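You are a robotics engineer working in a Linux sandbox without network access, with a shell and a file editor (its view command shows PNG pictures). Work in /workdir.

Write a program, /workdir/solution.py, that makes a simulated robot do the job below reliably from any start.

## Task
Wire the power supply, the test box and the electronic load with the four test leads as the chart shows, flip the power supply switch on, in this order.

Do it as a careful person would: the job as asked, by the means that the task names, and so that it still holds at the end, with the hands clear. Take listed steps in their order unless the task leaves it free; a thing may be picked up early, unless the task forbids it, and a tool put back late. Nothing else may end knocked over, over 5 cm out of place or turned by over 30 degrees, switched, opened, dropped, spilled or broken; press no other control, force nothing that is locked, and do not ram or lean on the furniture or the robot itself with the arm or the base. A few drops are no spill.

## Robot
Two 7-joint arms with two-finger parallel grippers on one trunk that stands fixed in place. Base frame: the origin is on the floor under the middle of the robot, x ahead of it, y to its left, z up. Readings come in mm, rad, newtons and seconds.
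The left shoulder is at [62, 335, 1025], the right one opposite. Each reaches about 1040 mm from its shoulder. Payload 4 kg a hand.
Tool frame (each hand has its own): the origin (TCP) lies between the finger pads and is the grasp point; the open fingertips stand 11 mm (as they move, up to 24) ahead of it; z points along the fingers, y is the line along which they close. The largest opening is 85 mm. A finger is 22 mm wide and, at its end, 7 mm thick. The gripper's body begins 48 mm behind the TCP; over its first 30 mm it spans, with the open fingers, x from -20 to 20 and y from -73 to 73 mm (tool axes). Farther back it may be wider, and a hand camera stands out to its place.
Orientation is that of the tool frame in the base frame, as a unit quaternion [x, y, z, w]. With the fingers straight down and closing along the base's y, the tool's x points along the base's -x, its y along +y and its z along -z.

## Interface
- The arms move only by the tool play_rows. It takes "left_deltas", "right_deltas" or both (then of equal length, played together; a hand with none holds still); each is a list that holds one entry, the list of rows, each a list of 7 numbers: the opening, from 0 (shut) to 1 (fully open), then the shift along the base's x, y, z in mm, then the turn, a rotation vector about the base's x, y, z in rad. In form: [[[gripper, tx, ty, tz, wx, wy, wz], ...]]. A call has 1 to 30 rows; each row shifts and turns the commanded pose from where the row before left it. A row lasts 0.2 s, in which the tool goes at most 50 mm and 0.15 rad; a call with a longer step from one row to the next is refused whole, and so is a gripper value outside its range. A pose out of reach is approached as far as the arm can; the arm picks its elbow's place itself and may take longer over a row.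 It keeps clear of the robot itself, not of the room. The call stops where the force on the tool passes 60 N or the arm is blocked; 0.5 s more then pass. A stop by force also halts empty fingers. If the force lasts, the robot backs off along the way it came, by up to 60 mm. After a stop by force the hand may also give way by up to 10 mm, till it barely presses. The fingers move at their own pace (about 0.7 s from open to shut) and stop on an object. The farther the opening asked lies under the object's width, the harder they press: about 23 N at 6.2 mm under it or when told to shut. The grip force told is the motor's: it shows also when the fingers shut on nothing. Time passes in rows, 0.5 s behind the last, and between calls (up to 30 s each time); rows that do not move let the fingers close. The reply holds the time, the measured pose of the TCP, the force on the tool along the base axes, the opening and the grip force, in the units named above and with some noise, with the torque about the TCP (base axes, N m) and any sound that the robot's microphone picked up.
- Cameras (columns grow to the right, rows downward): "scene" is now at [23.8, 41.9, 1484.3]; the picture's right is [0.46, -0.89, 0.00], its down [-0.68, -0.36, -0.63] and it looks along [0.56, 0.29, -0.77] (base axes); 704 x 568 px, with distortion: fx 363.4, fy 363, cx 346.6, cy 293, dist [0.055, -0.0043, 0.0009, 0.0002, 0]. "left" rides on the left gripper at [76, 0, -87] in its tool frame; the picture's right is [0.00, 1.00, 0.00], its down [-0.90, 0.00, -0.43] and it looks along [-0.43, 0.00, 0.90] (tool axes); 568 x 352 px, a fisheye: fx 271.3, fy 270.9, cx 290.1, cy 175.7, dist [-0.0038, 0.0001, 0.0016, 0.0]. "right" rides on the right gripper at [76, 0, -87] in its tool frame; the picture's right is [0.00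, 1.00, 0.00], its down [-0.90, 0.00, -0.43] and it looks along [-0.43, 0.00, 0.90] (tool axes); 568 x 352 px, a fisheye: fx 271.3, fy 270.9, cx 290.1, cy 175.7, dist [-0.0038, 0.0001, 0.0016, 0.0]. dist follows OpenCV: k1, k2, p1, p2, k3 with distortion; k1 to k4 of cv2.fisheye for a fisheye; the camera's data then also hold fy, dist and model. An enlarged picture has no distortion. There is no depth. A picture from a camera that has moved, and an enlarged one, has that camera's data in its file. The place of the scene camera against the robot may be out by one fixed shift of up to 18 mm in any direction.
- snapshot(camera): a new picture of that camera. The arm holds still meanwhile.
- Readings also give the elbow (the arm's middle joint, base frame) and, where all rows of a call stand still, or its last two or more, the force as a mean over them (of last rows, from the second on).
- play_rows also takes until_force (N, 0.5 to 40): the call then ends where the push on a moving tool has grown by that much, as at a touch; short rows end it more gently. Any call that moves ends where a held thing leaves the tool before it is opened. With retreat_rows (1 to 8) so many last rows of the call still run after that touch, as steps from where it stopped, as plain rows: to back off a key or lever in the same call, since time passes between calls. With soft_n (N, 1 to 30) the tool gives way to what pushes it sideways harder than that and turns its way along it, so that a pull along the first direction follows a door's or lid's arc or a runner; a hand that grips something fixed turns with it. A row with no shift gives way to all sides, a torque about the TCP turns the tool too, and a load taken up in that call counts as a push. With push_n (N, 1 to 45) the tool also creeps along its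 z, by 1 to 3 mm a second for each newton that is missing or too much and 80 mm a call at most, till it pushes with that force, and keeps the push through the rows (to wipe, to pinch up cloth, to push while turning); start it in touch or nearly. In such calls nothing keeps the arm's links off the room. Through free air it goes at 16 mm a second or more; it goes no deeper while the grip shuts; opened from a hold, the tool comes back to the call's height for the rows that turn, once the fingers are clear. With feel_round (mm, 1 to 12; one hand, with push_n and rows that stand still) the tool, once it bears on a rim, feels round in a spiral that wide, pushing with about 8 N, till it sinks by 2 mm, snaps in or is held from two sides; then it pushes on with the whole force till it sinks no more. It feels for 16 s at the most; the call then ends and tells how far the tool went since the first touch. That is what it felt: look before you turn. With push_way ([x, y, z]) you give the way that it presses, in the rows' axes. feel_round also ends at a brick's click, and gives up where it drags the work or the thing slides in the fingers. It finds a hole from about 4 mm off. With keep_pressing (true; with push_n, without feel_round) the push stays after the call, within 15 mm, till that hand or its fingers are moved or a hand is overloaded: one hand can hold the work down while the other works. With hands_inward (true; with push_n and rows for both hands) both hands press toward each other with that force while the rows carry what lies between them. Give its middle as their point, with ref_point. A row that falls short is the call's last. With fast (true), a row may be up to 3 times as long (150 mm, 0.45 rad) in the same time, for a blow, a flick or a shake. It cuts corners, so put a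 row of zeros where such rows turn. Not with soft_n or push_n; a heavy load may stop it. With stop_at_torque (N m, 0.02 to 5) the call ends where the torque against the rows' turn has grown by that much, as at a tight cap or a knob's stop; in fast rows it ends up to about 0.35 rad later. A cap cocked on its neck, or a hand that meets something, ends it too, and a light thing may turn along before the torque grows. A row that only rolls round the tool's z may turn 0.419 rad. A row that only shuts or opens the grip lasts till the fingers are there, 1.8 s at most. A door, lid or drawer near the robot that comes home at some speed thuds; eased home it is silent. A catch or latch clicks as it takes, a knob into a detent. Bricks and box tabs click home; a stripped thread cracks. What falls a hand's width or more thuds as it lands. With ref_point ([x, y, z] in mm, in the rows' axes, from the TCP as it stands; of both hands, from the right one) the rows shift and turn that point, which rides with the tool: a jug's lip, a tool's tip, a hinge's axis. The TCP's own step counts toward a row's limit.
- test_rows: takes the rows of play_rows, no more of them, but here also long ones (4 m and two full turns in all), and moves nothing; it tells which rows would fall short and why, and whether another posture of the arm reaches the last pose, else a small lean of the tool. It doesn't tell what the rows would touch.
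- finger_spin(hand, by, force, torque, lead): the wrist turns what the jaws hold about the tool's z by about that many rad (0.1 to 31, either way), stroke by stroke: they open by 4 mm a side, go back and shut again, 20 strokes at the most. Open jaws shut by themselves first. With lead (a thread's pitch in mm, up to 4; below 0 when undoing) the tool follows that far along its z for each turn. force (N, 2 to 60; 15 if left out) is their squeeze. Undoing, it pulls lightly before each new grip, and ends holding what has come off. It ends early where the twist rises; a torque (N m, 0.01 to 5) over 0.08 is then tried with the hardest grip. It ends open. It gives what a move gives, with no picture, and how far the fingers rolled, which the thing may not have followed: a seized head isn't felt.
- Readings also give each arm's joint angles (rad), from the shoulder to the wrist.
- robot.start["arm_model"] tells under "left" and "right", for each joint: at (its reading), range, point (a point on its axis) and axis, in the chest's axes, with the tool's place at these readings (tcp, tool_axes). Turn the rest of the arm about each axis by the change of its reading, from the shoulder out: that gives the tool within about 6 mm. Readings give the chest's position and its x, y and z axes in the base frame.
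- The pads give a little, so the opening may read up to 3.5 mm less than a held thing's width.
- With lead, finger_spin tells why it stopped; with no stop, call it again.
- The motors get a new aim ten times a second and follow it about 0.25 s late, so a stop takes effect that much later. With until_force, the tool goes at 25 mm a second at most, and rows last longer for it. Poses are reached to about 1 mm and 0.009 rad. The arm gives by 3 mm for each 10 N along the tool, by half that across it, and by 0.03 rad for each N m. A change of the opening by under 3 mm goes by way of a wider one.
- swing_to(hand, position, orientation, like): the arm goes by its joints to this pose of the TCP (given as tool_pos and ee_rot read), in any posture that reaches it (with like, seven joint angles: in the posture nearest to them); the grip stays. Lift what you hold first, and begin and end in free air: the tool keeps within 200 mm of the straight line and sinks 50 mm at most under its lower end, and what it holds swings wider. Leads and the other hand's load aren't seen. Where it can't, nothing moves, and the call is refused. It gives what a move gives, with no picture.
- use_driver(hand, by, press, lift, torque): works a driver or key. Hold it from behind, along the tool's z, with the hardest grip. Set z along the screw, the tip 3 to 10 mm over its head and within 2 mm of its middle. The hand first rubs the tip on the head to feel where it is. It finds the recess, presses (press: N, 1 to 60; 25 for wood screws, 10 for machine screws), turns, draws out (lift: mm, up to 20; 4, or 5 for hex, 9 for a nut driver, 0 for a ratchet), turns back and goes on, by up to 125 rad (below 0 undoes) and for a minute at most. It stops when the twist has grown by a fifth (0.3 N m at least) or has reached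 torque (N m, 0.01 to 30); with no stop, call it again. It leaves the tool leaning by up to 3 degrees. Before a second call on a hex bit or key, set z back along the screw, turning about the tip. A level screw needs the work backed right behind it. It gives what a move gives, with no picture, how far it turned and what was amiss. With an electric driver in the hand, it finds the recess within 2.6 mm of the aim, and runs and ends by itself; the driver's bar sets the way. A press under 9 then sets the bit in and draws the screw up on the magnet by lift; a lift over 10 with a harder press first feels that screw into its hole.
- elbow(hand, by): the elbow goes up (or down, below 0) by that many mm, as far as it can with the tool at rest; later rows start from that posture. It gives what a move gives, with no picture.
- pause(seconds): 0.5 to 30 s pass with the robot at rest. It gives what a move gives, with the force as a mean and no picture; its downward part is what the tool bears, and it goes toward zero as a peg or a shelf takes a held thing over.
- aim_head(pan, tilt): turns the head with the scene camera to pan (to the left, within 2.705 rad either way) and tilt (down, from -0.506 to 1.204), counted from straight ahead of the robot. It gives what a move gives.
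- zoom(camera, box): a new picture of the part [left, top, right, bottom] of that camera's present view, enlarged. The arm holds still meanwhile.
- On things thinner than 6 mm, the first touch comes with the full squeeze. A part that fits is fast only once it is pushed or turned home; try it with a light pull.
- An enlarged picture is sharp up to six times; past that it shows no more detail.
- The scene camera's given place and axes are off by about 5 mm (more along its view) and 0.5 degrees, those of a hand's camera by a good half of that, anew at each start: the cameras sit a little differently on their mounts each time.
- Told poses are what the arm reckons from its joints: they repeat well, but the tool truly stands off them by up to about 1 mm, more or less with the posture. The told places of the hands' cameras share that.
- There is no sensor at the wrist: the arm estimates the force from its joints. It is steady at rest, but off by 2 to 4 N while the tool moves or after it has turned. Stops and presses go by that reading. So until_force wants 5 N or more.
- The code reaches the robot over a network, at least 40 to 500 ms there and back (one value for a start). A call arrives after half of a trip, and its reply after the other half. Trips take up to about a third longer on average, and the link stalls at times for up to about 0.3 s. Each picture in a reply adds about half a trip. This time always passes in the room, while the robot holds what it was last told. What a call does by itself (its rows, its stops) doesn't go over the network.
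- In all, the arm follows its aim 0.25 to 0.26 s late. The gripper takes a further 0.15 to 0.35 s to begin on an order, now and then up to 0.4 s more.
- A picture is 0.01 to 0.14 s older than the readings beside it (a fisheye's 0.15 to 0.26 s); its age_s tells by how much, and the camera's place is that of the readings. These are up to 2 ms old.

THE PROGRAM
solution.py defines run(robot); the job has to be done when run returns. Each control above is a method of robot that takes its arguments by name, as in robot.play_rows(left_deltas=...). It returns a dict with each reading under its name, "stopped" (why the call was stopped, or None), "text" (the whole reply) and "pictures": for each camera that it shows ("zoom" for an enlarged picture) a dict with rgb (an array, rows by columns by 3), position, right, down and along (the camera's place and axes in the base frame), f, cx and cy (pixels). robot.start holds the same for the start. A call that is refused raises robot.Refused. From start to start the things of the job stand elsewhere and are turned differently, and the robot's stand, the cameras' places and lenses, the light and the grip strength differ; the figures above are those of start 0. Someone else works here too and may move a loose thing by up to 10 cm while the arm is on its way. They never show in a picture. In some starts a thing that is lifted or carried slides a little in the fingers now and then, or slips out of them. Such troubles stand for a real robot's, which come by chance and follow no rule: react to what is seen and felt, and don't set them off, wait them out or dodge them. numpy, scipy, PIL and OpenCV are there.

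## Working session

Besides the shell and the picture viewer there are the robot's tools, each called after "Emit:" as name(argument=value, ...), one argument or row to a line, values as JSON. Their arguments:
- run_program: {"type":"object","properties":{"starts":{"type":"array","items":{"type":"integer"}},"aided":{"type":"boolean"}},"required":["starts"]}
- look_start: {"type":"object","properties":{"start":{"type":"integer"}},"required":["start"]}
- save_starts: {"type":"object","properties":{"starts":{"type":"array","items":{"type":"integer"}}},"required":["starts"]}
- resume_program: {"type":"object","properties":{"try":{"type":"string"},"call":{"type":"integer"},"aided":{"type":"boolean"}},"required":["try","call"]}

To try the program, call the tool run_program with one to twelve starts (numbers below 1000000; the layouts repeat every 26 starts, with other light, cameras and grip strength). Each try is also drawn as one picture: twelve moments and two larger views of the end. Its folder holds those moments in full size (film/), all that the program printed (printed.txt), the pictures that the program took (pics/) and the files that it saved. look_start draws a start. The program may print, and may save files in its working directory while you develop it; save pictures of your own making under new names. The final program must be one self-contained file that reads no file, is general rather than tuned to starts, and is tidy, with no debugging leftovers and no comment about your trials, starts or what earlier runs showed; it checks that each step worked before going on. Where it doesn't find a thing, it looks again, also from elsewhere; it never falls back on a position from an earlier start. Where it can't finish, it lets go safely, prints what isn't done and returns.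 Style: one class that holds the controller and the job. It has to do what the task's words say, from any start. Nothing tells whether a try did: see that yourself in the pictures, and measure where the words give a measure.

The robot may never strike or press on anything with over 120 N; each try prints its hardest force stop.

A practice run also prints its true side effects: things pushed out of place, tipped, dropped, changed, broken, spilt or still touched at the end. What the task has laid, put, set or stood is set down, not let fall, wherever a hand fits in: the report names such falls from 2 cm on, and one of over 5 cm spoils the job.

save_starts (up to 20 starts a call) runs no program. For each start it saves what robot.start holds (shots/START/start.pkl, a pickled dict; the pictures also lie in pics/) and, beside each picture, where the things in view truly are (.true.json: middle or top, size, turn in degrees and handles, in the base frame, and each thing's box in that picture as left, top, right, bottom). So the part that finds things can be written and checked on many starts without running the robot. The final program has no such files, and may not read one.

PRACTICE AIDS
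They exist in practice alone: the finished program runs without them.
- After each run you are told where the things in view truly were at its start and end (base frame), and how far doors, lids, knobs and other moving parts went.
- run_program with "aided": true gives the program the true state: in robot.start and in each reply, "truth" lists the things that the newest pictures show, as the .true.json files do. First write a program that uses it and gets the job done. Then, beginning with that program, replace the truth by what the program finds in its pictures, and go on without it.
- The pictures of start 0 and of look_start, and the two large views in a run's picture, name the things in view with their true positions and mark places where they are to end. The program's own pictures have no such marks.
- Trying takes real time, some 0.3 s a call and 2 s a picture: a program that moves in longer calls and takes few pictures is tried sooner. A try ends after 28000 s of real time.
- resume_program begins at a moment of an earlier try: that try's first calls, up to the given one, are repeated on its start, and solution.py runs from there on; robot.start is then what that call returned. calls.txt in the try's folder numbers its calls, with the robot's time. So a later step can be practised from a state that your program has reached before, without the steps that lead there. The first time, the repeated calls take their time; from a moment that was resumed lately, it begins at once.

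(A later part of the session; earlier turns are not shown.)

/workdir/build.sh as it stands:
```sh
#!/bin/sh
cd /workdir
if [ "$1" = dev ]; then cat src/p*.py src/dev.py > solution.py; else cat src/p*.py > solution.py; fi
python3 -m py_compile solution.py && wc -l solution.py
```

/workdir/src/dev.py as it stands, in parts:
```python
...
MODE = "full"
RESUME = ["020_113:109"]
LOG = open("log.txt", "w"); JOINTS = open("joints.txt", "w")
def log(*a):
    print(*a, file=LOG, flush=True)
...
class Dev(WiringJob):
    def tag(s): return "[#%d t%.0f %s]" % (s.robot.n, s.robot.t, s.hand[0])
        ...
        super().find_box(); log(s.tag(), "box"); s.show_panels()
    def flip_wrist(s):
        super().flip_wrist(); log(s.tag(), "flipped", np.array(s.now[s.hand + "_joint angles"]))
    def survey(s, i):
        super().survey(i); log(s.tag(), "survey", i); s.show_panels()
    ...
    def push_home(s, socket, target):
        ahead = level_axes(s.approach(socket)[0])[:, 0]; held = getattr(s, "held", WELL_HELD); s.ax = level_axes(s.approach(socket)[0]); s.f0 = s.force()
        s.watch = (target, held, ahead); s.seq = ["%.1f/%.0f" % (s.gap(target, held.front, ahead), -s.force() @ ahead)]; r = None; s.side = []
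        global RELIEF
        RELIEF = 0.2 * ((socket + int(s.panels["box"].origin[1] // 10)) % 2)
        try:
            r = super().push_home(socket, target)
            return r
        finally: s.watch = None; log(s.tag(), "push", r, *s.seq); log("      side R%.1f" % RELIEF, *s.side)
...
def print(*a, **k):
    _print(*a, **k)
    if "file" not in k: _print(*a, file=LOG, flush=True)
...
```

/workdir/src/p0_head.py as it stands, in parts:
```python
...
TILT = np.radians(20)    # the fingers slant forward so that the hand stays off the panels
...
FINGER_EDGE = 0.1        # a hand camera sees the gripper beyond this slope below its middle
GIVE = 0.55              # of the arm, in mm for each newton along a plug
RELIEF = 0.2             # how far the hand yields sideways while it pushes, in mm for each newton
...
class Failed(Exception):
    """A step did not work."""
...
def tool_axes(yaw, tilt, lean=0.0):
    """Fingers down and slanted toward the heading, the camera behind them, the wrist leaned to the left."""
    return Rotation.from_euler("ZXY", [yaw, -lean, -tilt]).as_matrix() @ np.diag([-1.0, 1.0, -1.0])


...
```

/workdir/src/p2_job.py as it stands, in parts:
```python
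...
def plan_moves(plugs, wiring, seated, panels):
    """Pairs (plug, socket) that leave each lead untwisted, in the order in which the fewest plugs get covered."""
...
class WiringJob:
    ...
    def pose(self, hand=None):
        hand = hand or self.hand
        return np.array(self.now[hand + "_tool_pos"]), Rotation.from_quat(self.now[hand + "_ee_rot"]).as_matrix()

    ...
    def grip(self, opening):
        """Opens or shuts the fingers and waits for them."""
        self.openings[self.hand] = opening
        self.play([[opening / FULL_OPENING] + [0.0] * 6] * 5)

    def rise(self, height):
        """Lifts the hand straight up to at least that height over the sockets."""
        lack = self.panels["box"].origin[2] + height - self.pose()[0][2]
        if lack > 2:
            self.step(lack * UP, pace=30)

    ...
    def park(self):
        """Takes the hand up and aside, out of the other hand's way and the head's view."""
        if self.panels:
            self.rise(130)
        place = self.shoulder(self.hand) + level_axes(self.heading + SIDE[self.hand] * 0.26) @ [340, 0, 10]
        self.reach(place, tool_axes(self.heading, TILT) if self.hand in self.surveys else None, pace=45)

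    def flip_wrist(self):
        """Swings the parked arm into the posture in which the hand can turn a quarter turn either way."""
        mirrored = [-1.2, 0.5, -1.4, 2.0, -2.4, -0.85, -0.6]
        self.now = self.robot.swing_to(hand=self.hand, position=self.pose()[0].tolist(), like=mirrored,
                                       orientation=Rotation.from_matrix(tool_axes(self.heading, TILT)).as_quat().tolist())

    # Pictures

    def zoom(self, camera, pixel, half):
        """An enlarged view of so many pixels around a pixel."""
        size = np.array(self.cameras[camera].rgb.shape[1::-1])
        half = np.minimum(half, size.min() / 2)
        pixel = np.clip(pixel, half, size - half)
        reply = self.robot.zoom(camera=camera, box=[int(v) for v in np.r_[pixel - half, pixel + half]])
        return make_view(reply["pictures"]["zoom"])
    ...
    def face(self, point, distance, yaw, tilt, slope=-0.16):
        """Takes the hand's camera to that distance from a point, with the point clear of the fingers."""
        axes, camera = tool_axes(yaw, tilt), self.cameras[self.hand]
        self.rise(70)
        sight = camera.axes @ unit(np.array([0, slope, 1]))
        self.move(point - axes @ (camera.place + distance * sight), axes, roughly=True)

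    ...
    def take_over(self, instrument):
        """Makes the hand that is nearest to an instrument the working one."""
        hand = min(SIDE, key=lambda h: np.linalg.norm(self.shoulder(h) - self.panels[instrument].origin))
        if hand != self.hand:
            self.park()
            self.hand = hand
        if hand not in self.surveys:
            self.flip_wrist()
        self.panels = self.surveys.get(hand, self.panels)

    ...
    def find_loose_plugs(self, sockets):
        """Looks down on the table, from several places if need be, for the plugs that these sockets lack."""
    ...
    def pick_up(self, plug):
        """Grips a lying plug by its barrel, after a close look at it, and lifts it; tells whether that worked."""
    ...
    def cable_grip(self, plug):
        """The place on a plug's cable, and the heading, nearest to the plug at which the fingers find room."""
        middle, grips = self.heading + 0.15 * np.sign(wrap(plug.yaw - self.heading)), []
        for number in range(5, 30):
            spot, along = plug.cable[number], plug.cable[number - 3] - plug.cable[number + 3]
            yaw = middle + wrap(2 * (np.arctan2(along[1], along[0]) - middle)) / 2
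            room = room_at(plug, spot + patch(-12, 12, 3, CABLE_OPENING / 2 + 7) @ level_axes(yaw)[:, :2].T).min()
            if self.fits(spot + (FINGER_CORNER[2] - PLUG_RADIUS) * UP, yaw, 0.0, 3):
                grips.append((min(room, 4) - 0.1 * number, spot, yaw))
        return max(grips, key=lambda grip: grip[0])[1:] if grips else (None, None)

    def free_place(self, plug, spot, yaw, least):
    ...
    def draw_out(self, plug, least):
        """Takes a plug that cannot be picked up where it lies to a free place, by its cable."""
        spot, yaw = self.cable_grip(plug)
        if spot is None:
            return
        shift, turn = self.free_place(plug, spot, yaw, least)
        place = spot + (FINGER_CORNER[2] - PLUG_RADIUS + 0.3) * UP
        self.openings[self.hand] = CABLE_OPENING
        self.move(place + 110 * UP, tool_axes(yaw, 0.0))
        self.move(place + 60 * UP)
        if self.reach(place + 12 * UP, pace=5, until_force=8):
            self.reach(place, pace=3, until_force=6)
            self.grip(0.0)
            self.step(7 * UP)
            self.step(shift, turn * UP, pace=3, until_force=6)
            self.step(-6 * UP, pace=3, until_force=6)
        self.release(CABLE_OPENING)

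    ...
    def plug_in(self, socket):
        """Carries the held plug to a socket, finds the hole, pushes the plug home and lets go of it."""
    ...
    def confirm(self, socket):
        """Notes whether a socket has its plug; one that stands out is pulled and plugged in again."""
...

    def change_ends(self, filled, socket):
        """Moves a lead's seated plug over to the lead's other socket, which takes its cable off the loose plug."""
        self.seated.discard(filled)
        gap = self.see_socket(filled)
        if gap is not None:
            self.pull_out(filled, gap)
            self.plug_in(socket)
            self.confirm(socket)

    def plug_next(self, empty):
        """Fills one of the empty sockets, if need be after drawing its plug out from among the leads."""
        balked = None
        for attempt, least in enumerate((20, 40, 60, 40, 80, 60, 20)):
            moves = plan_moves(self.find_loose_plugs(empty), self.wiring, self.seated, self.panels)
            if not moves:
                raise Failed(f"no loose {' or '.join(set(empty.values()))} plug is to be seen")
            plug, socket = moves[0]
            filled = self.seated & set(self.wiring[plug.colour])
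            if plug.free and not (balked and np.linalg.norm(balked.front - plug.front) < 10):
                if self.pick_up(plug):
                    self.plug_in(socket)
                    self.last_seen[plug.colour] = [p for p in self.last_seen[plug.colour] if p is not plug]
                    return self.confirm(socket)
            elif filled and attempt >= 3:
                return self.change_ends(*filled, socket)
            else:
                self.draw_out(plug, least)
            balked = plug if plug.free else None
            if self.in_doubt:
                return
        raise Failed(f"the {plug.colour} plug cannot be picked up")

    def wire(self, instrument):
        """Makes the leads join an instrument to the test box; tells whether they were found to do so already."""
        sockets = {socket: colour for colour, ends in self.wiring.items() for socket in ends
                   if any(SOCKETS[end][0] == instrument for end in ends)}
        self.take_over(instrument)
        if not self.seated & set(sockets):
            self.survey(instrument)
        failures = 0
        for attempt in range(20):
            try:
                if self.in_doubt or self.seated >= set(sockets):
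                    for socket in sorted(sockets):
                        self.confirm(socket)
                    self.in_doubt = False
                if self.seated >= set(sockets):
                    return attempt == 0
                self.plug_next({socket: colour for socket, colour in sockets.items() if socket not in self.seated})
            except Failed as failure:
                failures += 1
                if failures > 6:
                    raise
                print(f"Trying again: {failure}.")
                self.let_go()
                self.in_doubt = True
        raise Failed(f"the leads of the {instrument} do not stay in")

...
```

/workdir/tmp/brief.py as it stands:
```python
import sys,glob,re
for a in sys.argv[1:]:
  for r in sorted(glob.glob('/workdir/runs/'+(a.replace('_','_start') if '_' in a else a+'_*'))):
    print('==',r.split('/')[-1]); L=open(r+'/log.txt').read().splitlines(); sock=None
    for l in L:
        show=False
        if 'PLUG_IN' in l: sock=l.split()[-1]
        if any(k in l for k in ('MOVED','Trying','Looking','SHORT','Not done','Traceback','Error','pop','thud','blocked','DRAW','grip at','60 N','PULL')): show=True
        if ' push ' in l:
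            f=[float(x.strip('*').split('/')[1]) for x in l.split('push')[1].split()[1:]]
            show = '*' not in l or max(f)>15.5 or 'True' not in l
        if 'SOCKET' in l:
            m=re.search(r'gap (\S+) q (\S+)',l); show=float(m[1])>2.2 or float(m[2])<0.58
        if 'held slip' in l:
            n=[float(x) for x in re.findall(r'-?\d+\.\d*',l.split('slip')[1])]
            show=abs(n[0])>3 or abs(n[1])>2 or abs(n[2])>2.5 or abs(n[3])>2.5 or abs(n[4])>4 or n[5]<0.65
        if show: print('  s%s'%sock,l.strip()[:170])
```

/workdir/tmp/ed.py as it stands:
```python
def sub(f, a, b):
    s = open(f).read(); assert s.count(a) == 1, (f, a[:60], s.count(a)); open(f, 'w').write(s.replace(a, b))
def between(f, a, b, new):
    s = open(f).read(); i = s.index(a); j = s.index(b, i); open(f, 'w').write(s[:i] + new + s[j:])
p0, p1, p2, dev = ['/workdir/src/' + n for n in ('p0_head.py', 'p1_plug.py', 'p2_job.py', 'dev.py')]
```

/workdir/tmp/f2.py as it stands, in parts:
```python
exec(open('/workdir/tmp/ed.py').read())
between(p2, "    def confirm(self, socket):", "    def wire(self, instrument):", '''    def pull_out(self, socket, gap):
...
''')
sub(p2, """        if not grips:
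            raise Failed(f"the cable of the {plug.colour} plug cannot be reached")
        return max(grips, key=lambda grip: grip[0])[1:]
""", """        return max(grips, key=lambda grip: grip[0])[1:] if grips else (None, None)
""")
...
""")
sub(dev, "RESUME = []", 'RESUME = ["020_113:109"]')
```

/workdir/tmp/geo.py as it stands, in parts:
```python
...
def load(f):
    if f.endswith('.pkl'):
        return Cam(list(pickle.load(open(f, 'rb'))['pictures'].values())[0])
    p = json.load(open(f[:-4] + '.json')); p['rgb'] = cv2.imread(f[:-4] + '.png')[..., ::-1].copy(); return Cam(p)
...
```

View /workdir/tmp/a.png

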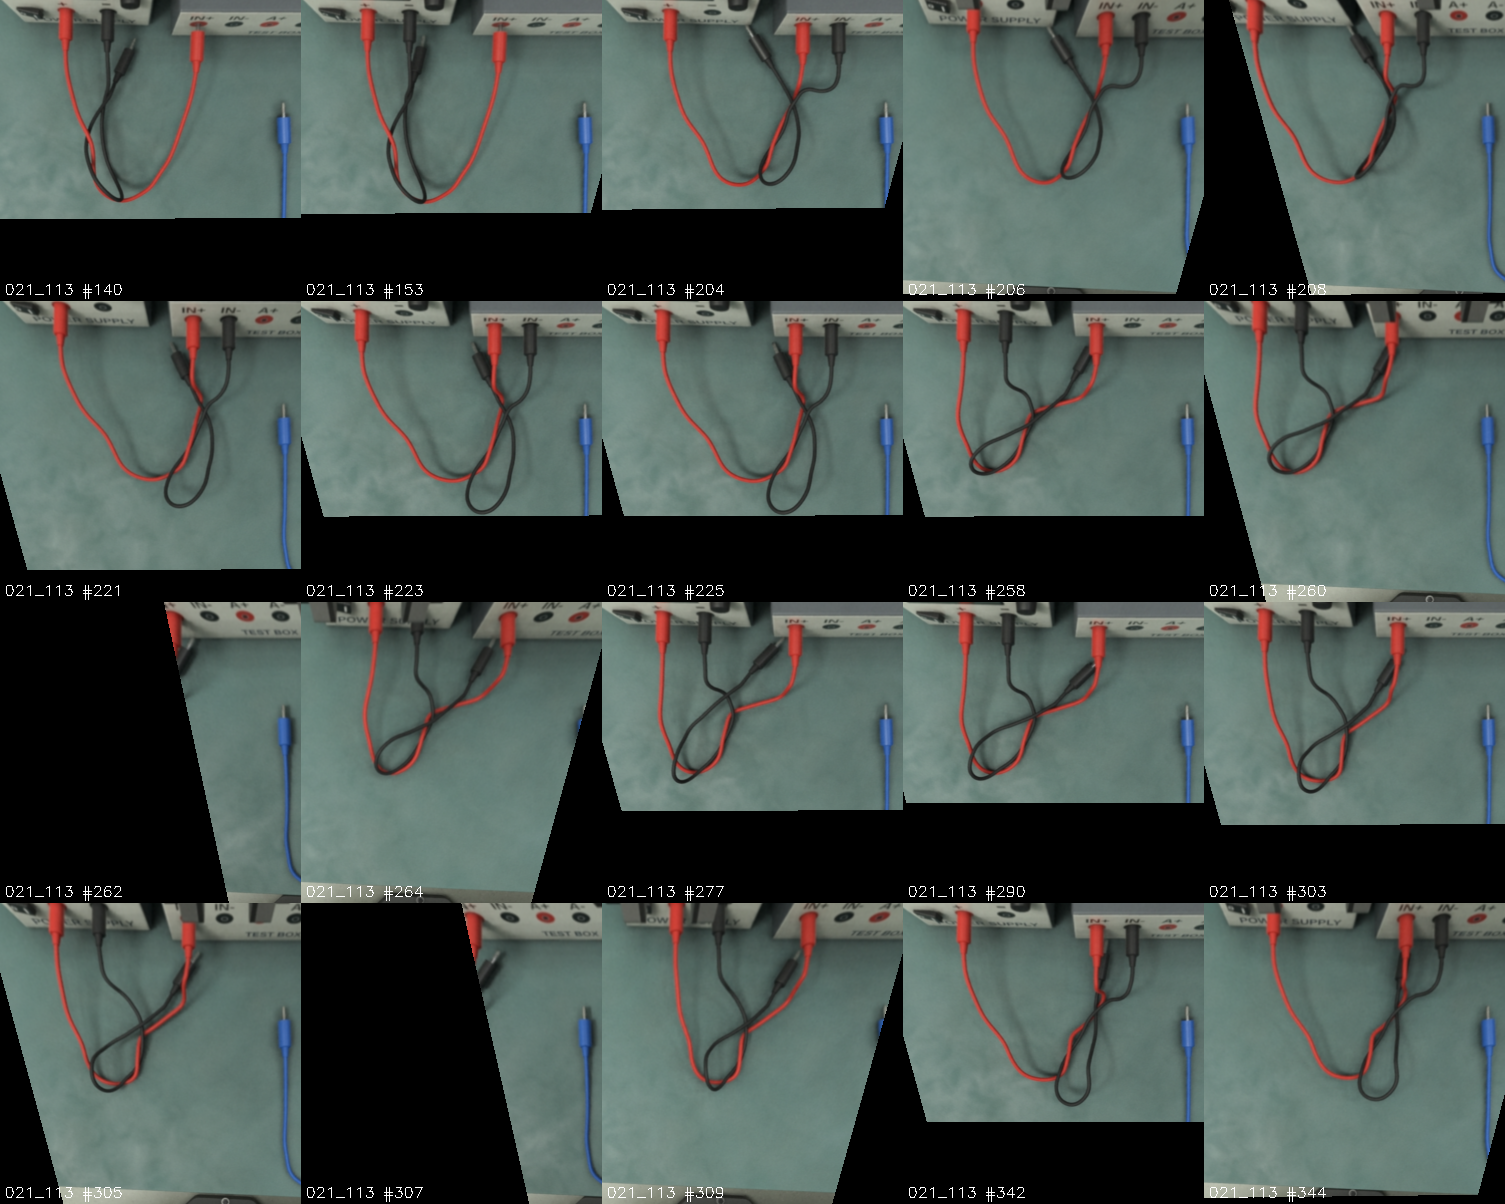

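```bash
cd /workdir && grep -n "#508\|#51[0-9]\|#52[0-9]" -A1 runs/021_start113/log.txt | cut -c1-150 | head -40; python3 - <<'E'
import glob
print(open('/workdir/tmp/show.py').read())
E
awk '$1>=512 && $1<=527' runs/021_start113/joints.txt | cut -c1-100
```

```text
309:[#508 t748 l] see [626.8  59.8 745.9] 165
310-      black 0.71 [614.5  66.4] -8 {'red': 40}  HEMMED {'red'} err [-0.3 -1.5 -1.1] -2 tilt 85
--
312:[#508 t748 l] DRAW black [614.5  66.4]
313-      grip at 109 yaw 30 shift [  4.9 -64.3   0. ] turn -13
314:[#513 t758 l] grip 0.0 -> 2.4 41.4 [505.8  65.4 764.3] [-0.1  0.4  0.1]
315:[#517 t767 l] grip 14.0 -> 14.3 0.6 [515.    1.7 765.9] [0.1 0.2 0.5]
316:   !!MOVED #521 test box [750.0, -25.0, 801.0] [763.0, -25.0, 812.0]
317:[#521 t772 l] see [600.6  68.3 745.9] 165
318:   !!MOVED #523 test box [763.0, -25.0, 812.0] [747.0, -10.0, 822.0]
319:[#523 t774 l] see [549.6 140.6 745.9] 165
320:   !!MOVED #525 test box [747.0, -10.0, 822.0] [721.0, -15.0, 811.0]
321:[#525 t776 l] see [558.  -29.2 745.9] 165
322:   #526  heard: thud
323:[#527 t778 l] see [541.3 310.4 745.9] 165
324:[#529 t781 l] see [419.8 134.3 745.9] 165
325-   !!MOVED #531 test box [721.0, -15.0, 811.0] [710.0, -15.0, 801.0]
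exec(open('/workdir/tmp/t.py').read())
# usage: show.py cols size run:n,n,n run:n ...
cols,size=int(sys.argv[1]),int(sys.argv[2]); ims=[]
for a in sys.argv[3:]:
    r,ns=a.split(':'); r=glob.glob('/workdir/runs/'+r.replace('_','_start'))[0]
    for n in ns.split(','):
        im=cv2.imread(picof(r,int(n)))[...,::-1]; k=size/im.shape[1]; im=cv2.resize(im,None,fx=k,fy=k,interpolation=cv2.INTER_AREA).copy()
        cv2.putText(im,a.split(':')[0]+' #'+n,(4,16),0,0.5,(255,255,0),1); ims.append(im)
save('/workdir/tmp/a.png',grid(ims,cols))

512 [0.23, 0.91, -0.52, 1.57, -2.57, -0.82, -1.57] [505.8, 65.4, 764.3] [-1.28, 0.51, -1.56, 1.76, 0
513 [0.23, 0.91, -0.52, 1.57, -2.57, -0.82, -1.57] [505.8, 65.4, 764.3] [-1.28, 0.51, -1.56, 1.76, 0
514 [0.23, 0.9, -0.53, 1.57, -2.58, -0.83, -1.56] [506.1, 65.1, 771.6] [-1.28, 0.51, -1.56, 1.76, 0.
515 [0.32, 0.98, -0.58, 1.4, -2.54, -0.95, -1.4] [515.2, 1.3, 771.3] [-1.28, 0.51, -1.56, 1.76, 0.52
516 [0.32, 0.99, -0.58, 1.4, -2.54, -0.93, -1.41] [514.9, 1.7, 765.7] [-1.28, 0.51, -1.56, 1.76, 0.5
517 [0.32, 0.99, -0.58, 1.4, -2.54, -0.93, -1.41] [515.0, 1.7, 765.9] [-1.28, 0.51, -1.56, 1.76, 0.5
518 [0.3, 0.92, -0.62, 1.37, -2.57, -1.03, -1.38] [514.9, 1.4, 815.4] [-1.28, 0.51, -1.56, 1.76, 0.5
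519 [0.3, 0.87, -0.64, 1.34, -2.6, -1.11, -1.36] [514.9, 1.5, 851.0] [-1.28, 0.51, -1.56, 1.76, 0.52
520 [0.19, 0.87, -0.75, 0.8, -2.6, -1.62, -0.75] [610.3, 67.7, 1008.9] [-1.28, 0.51, -1.56, 1.76, 0.
522 [-0.04, 0.69, -0.82, 1.18, -2.66, -1.45, -0.76] [560.5, 137.2, 1012.6] [-1.28, 0.51, -1.56, 1.76
524 [0.39, 0.9, -0.74, 0.7, -2.58, -1.69, -0.89] [566.1, -21.8, 1014.1] [-1.29, 0.51, -1.56, 1.76, 0
526 [-0.44, 0.58, -0.84, 1.34, -2.71, -1.4, -0.45] [547.4, 308.1, 1018.6] [-1.28, 0.51, -1.56, 1.76,
```

```bash
cd /workdir && python3 tmp/show.py 3 480 021_113:508,521,523; python3 - <<'E'
import cv2,glob,numpy as np
a=cv2.imread('/workdir/tmp/a.png'); f=sorted(glob.glob('/workdir/runs/021_start113/film/*')); print(f)
E
awk 'NR%12==1' runs/021_start113/joints.txt | cut -c1-80 | head -30
```

```text
['/workdir/runs/021_start113/film/00_0s.png', '/workdir/runs/021_start113/film/01_57s.png', '/workdir/runs/021_start113/film/02_93s.png', '/workdir/runs/021_start113/film/03_152s.png', '/workdir/runs/021_start113/film/04_209s.png', '/workdir/runs/021_start113/film/05_323s.png', '/workdir/runs/021_start113/film/06_444s.png', '/workdir/runs/021_start113/film/07_642s.png', '/workdir/runs/021_start113/film/08_751s.png', '/workdir/runs/021_start113/film/09_924s.png', '/workdir/runs/021_start113/film/10_1080s.png', '/workdir/runs/021_start113/film/11_1304s.png']
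113 [0.23, 0.84, -0.91, 0.93, -2.52, -1.6, -0.96] [551.4, 15.5, 1013.8] [-1.29, 
126 [0.09, 0.92, -0.89, 0.73, -2.47, -1.68, -0.68] [642.5, 120.3, 1012.7] [-1.28
139 [0.11, 0.93, -0.88, 0.7, -2.48, -1.7, -0.68] [640.9, 114.2, 1013.2] [-1.28, 
152 [0.1, 0.94, -0.87, 0.68, -2.47, -1.71, -0.65] [646.9, 126.5, 1013.4] [-1.29,
167 [0.22, 1.03, -0.74, 1.31, -2.06, -0.96, -1.3] [643.5, 20.5, 802.9] [-1.28, 0
183 [0.35, 0.99, -0.68, 1.23, -2.08, -1.22, -1.25] [625.8, 38.9, 842.9] [-1.29, 
196 [0.33, 1.09, -0.67, 1.12, -2.11, -1.22, -1.15] [648.8, 49.8, 803.2] [-1.28, 
213 [0.04, 1.09, -0.91, 1.43, -2.23, -1.07, -0.68] [545.3, 68.3, 770.2] [-1.28, 
229 [0.23, 1.02, -0.71, 1.32, -2.05, -0.92, -1.31] [648.3, 21.4, 801.9] [-1.28, 
242 [-0.24, 0.98, -0.83, 1.62, -2.04, -0.58, -1.15] [655.3, 147.5, 801.3] [-1.28
261 [0.74, 1.16, -0.82, 0.02, -2.33, -1.97, -0.8] [558.4, -121.7, 1012.9] [-1.29
275 [-0.13, 0.84, -0.84, 1.56, -2.45, -1.06, -1.64] [535.9, 160.6, 851.7] [-1.28
288 [-0.24, 1.04, -1.22, 1.54, -2.13, -1.29, 0.34] [539.7, 152.7, 851.8] [-1.28,
301 [-0.12, 1.0, -1.13, 1.5, -2.2, -1.25, -0.08] [529.9, 110.6, 851.9] [-1.28, 0
318 [0.25, 0.96, -0.68, 1.46, -2.04, -0.87, -1.42] [610.4, 19.2, 802.1] [-1.28, 
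331 [0.22, 0.91, -0.75, 1.34, -2.14, -1.0, -1.27] [628.2, 19.9, 868.3] [-1.28, 0
355 [-0.1, 0.74, -0.98, 1.18, -2.54, -1.5, -0.83] [557.5, 140.5, 1013.6] [-1.28,
373 [-0.2, 0.88, -0.72, 1.77, -2.02, -0.43, -1.26] [616.8, 148.0, 800.6] [-1.28,
386 [-0.06, 0.81, -0.78, 1.57, -2.14, -0.84, -1.13] [633.6, 142.7, 867.8] [-1.29
405 [-0.1, 1.1, -0.96, 1.45, -2.19, -1.1, -0.14] [566.6, 129.9, 770.5] [-1.28, 0
419 [-0.11, 1.13, -0.98, 1.45, -2.14, -1.11, -0.07] [567.9, 128.4, 764.1] [-1.28
432 [-0.13, 1.1, -0.98, 1.52, -2.13, -1.07, 0.02] [553.2, 133.3, 764.1] [-1.28, 
449 [-0.26, 0.85, -0.81, 1.68, -2.18, -0.55, -1.07] [638.3, 157.5, 841.7] [-1.28
462 [0.29, 0.99, -0.57, 1.31, -2.2, -0.86, -1.24] [647.6, 20.7, 802.5] [-1.28, 0
481 [0.22, 0.87, -0.62, 1.24, -2.64, -1.18, -1.42] [559.0, 44.4, 873.4] [-1.28, 
494 [-0.03, 0.68, -0.78, 1.18, -2.68, -1.45, -0.74] [558.4, 141.0, 1013.5] [-1.2
507 [0.26, 0.95, -0.69, 0.58, -2.6, -1.72, -0.68] [636.0, 60.4, 1013.1] [-1.28, 
520 [0.19, 0.87, -0.75, 0.8, -2.6, -1.62, -0.75] [610.3, 67.7, 1008.9] [-1.28, 0
542 [0.35, 0.83, -0.46, 1.34, -2.36, -0.96, -1.39] [627.8, 48.5, 868.5] [-1.28, 
563 [0.15, 0.73, -0.73, 1.06, -2.68, -1.5, -0.82] [554.1, 71.0, 1014.6] [-1.28, 
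```

View /workdir/tmp/a.png

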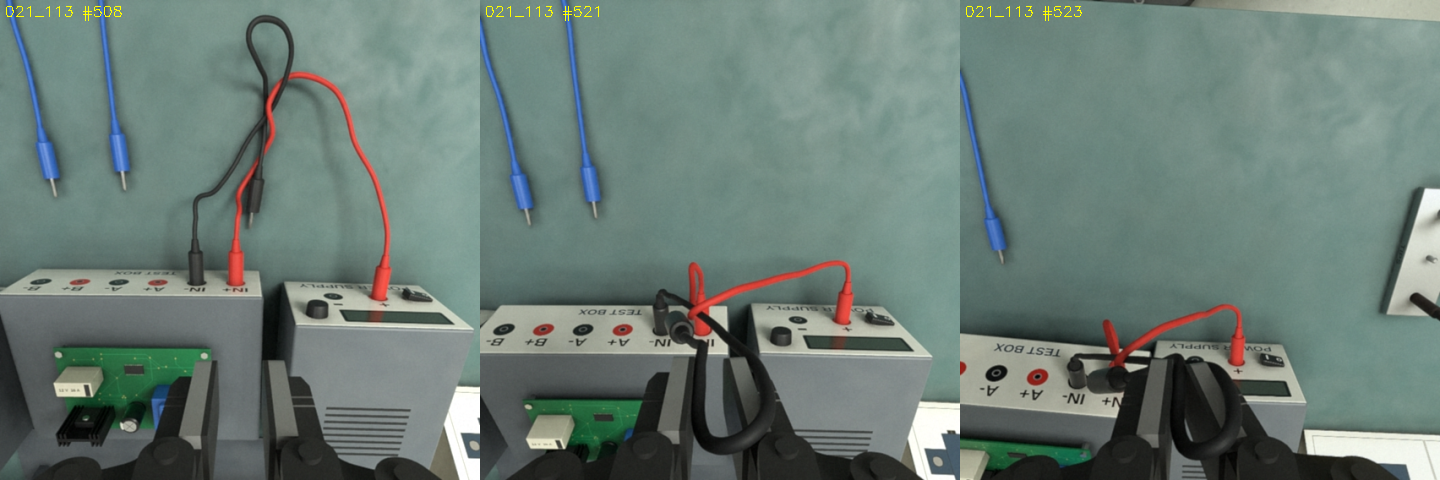

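```bash
cd /workdir && cat > tmp/f3.py <<'E'
exec(open('/workdir/tmp/ed.py').read())
between(p2, "    def change_ends(", "    def wire(self, instrument):", '''    def plug_next(self, empty):
        """Fills one of the empty sockets, if need be after drawing its plug out from among the leads."""
        balked = None
        for least in (20, 40, 60, 40, 80, 60, 20):
            moves = plan_moves(self.find_loose_plugs(empty), self.wiring, self.seated, self.panels)
            if not moves:
                raise Failed(f"no loose {' or '.join(set(empty.values()))} plug is to be seen")
            plug, socket = moves[0]
            if not plug.free or balked and np.linalg.norm(balked.front - plug.front) < 10:
                self.draw_out(plug, least)
            elif self.pick_up(plug):
                self.plug_in(socket)
                self.last_seen[plug.colour] = [p for p in self.last_seen[plug.colour] if p is not plug]
                return self.confirm(socket)
            balked = plug if plug.free else None
            if self.in_doubt:
                return
        raise Failed(f"the {plug.colour} plug cannot be picked up")

''')
sub(p2, """        return max(grips, key=lambda grip: grip[0])[1:] if grips else (None, None)
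""", """        if not grips:
            raise Failed(f"the cable of the {plug.colour} plug cannot be reached")
        return max(grips, key=lambda grip: grip[0])[1:]
""")
sub(p2, """        if spot is None:
            return
""", "")
between(p2, "    def flip_wrist(self):", "    # Pictures", '''    def free_wrist(self):
        """Keeps the wrist bent the way in which the hand can turn a quarter turn to either side."""
        if self.now[self.hand + "_joint angles"][5] > 0:
            self.park()
            orientation = Rotation.from_matrix(tool_axes(self.heading, TILT)).as_quat()
            self.now = self.robot.swing_to(hand=self.hand, position=self.pose()[0].tolist(),
                                           orientation=orientation.tolist(), like=FREE_WRIST)

''')
sub(p2, """        if hand not in self.surveys:
            self.flip_wrist()
""", "")
sub(p2, """        self.rise(70)
        sight =""", """        self.free_wrist()
        self.rise(70)
        sight =""")
sub(p0, "GIVE = 0.55 ", "FREE_WRIST = [-1.2, 0.5, -1.4, 2.0, -2.4, -0.85, -0.6]  # joint angles that leave the last joint room to turn\nGIVE = 0.55 ")
sub(dev, """    def flip_wrist(s):
        super().flip_wrist(); log(s.tag(), "flipped", np.array(s.now[s.hand + "_joint angles"]))
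""", """    def free_wrist(s):
        j = np.array(s.now[s.hand + "_joint angles"]); super().free_wrist()
        if j[5] > 0: log(s.tag(), "FLIPPED", j, np.array(s.now[s.hand + "_joint angles"]))
""")
sub(dev, 'RESUME = ["020_113:109"]', "RESUME = []")
E
python3 tmp/f3.py && ./build.sh dev; python3 - <<'E'
import pickle,glob,numpy as np
for f in sorted(glob.glob('/workdir/shots/*/start.pkl'),key=lambda f:int(f.split('/')[-2]))[:26]:
    d=pickle.load(open(f,'rb')); print(f.split('/')[-2],np.round(d['left_joint angles'],1)[4:],np.round(d['right_joint angles'],1)[4:],end=' | ')
E
cat > tmp/ab.py <<'E'
import glob,re,numpy as np,collections,sys
R=collections.defaultdict(list)
for f in [f for a in sys.argv[1:] for f in glob.glob('/workdir/runs/%s_*/log.txt'%a)]:
    L=open(f).read().splitlines()
    for i,l in enumerate(L):
        if 'PLUG_IN' in l: s=int(l.split()[-1])
        if ' push ' in l:
            st=l.split('push')[1].split()[1:]; k=[j for j,x in enumerate(st) if '*' in x]
            pre=max(float(x.strip('*').split('/')[1]) for x in st[:(k[0]+1 if k else None)])
            side=[np.hypot(*map(float,x.split(','))) for x in L[i+1].split()[2:]]
            R[L[i+1].split()[1]].append((pre,k[0] if k else 99,max(side),max(float(x.strip('*').split('/')[1]) for x in st)))
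for k,v in R.items():
    v=np.array(v); print(k,len(v),'pre-snap force',np.percentile(v[:,0],[50,90,100]),'steps',np.percentile(v[:,1],[50,90,100]),'side',np.percentile(v[:,2],[50,90,100]).round(1),'peak',np.percentile(v[:,3],[50,90,100]))
E
echo; python3 tmp/ab.py 020 021
```

```text
1380 solution.py
0 [-0.1  1.5 -2.7] [-0.   1.4  2.2] | 1 [-0.5  1.4 -2.7] [0.2 1.5 2.5] | 2 [0.1 1.5 2.7] [0.2 1.4 2.5] | 3 [-0.2  1.5 -2.8] [0.4 1.4 2.4] | 4 [0.1 1.5 2.7] [0.2 1.4 2.4] | 5 [0.3 1.3 2.7] [0.2 1.6 2.5] | 6 [0.6 1.5 2.4] [0.4 1.4 2.5] | 7 [-0.4  1.4 -2.5] [0.1 1.4 2.4] | 8 [0.4 1.3 2.5] [0.2 1.5 2.5] | 9 [0.1 1.3 2.9] [0.1 1.4 2.5] | 10 [0.1 1.5 2.7] [0.6 1.4 2.4] | 11 [0.3 1.4 2.7] [0.2 1.4 2.5] | 12 [0.2 1.4 2.6] [0.3 1.4 2.5] | 13 [-0.4  1.4 -2.6] [0.3 1.4 2.5] | 14 [0.1 1.4 2.8] [0.2 1.4 2.4] | 15 [0.5 1.5 2.4] [0.4 1.4 2.5] | 16 [0.8 1.7 2.2] [0.  1.5 2.4] | 17 [0.6 1.6 2.5] [0.2 1.4 2.4] | 18 [0.1 1.3 2.8] [0.1 1.4 2.5] | 19 [0.1 1.5 2.6] [0.2 1.4 2.6] | 20 [0.3 1.5 2.6] [0.2 1.5 2.5] | 21 [0.1 1.5 2.7] [0.2 1.5 2.5] | 22 [0.3 1.4 2.7] [0.2 1.5 2.5] | 23 [0.2 1.4 2.5] [0.2 1.4 2.6] | 24 [0.3 1.5 2.4] [0.4 1.4 2.6] | 25 [0.6 1.5 2.7] [0.2 1.5 2.5] | 
R0.0 46 pre-snap force [10. 12. 14.] steps [4. 4. 6.] side [5.  6.4 7.2] peak [12.5 14.  16. ]
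R0.2 48 pre-snap force [10. 12. 13.] steps [4. 4. 7.] side [4.5 5.4 5.8] peak [11. 12. 14.]
```

```bash
cd /workdir && python3 - <<'E'
exec(open('/workdir/tmp/ed.py').read())
sub(dev, """        global RELIEF
        RELIEF = 0.2 * ((socket + int(s.panels["box"].origin[1] // 10)) % 2)
""", "")
E
sed -i "s/'60 N','PULL'/'60 N','PULL','FLIPPED'/" tmp/brief.py; ./build.sh dev
```

```text
1378 solution.py
```

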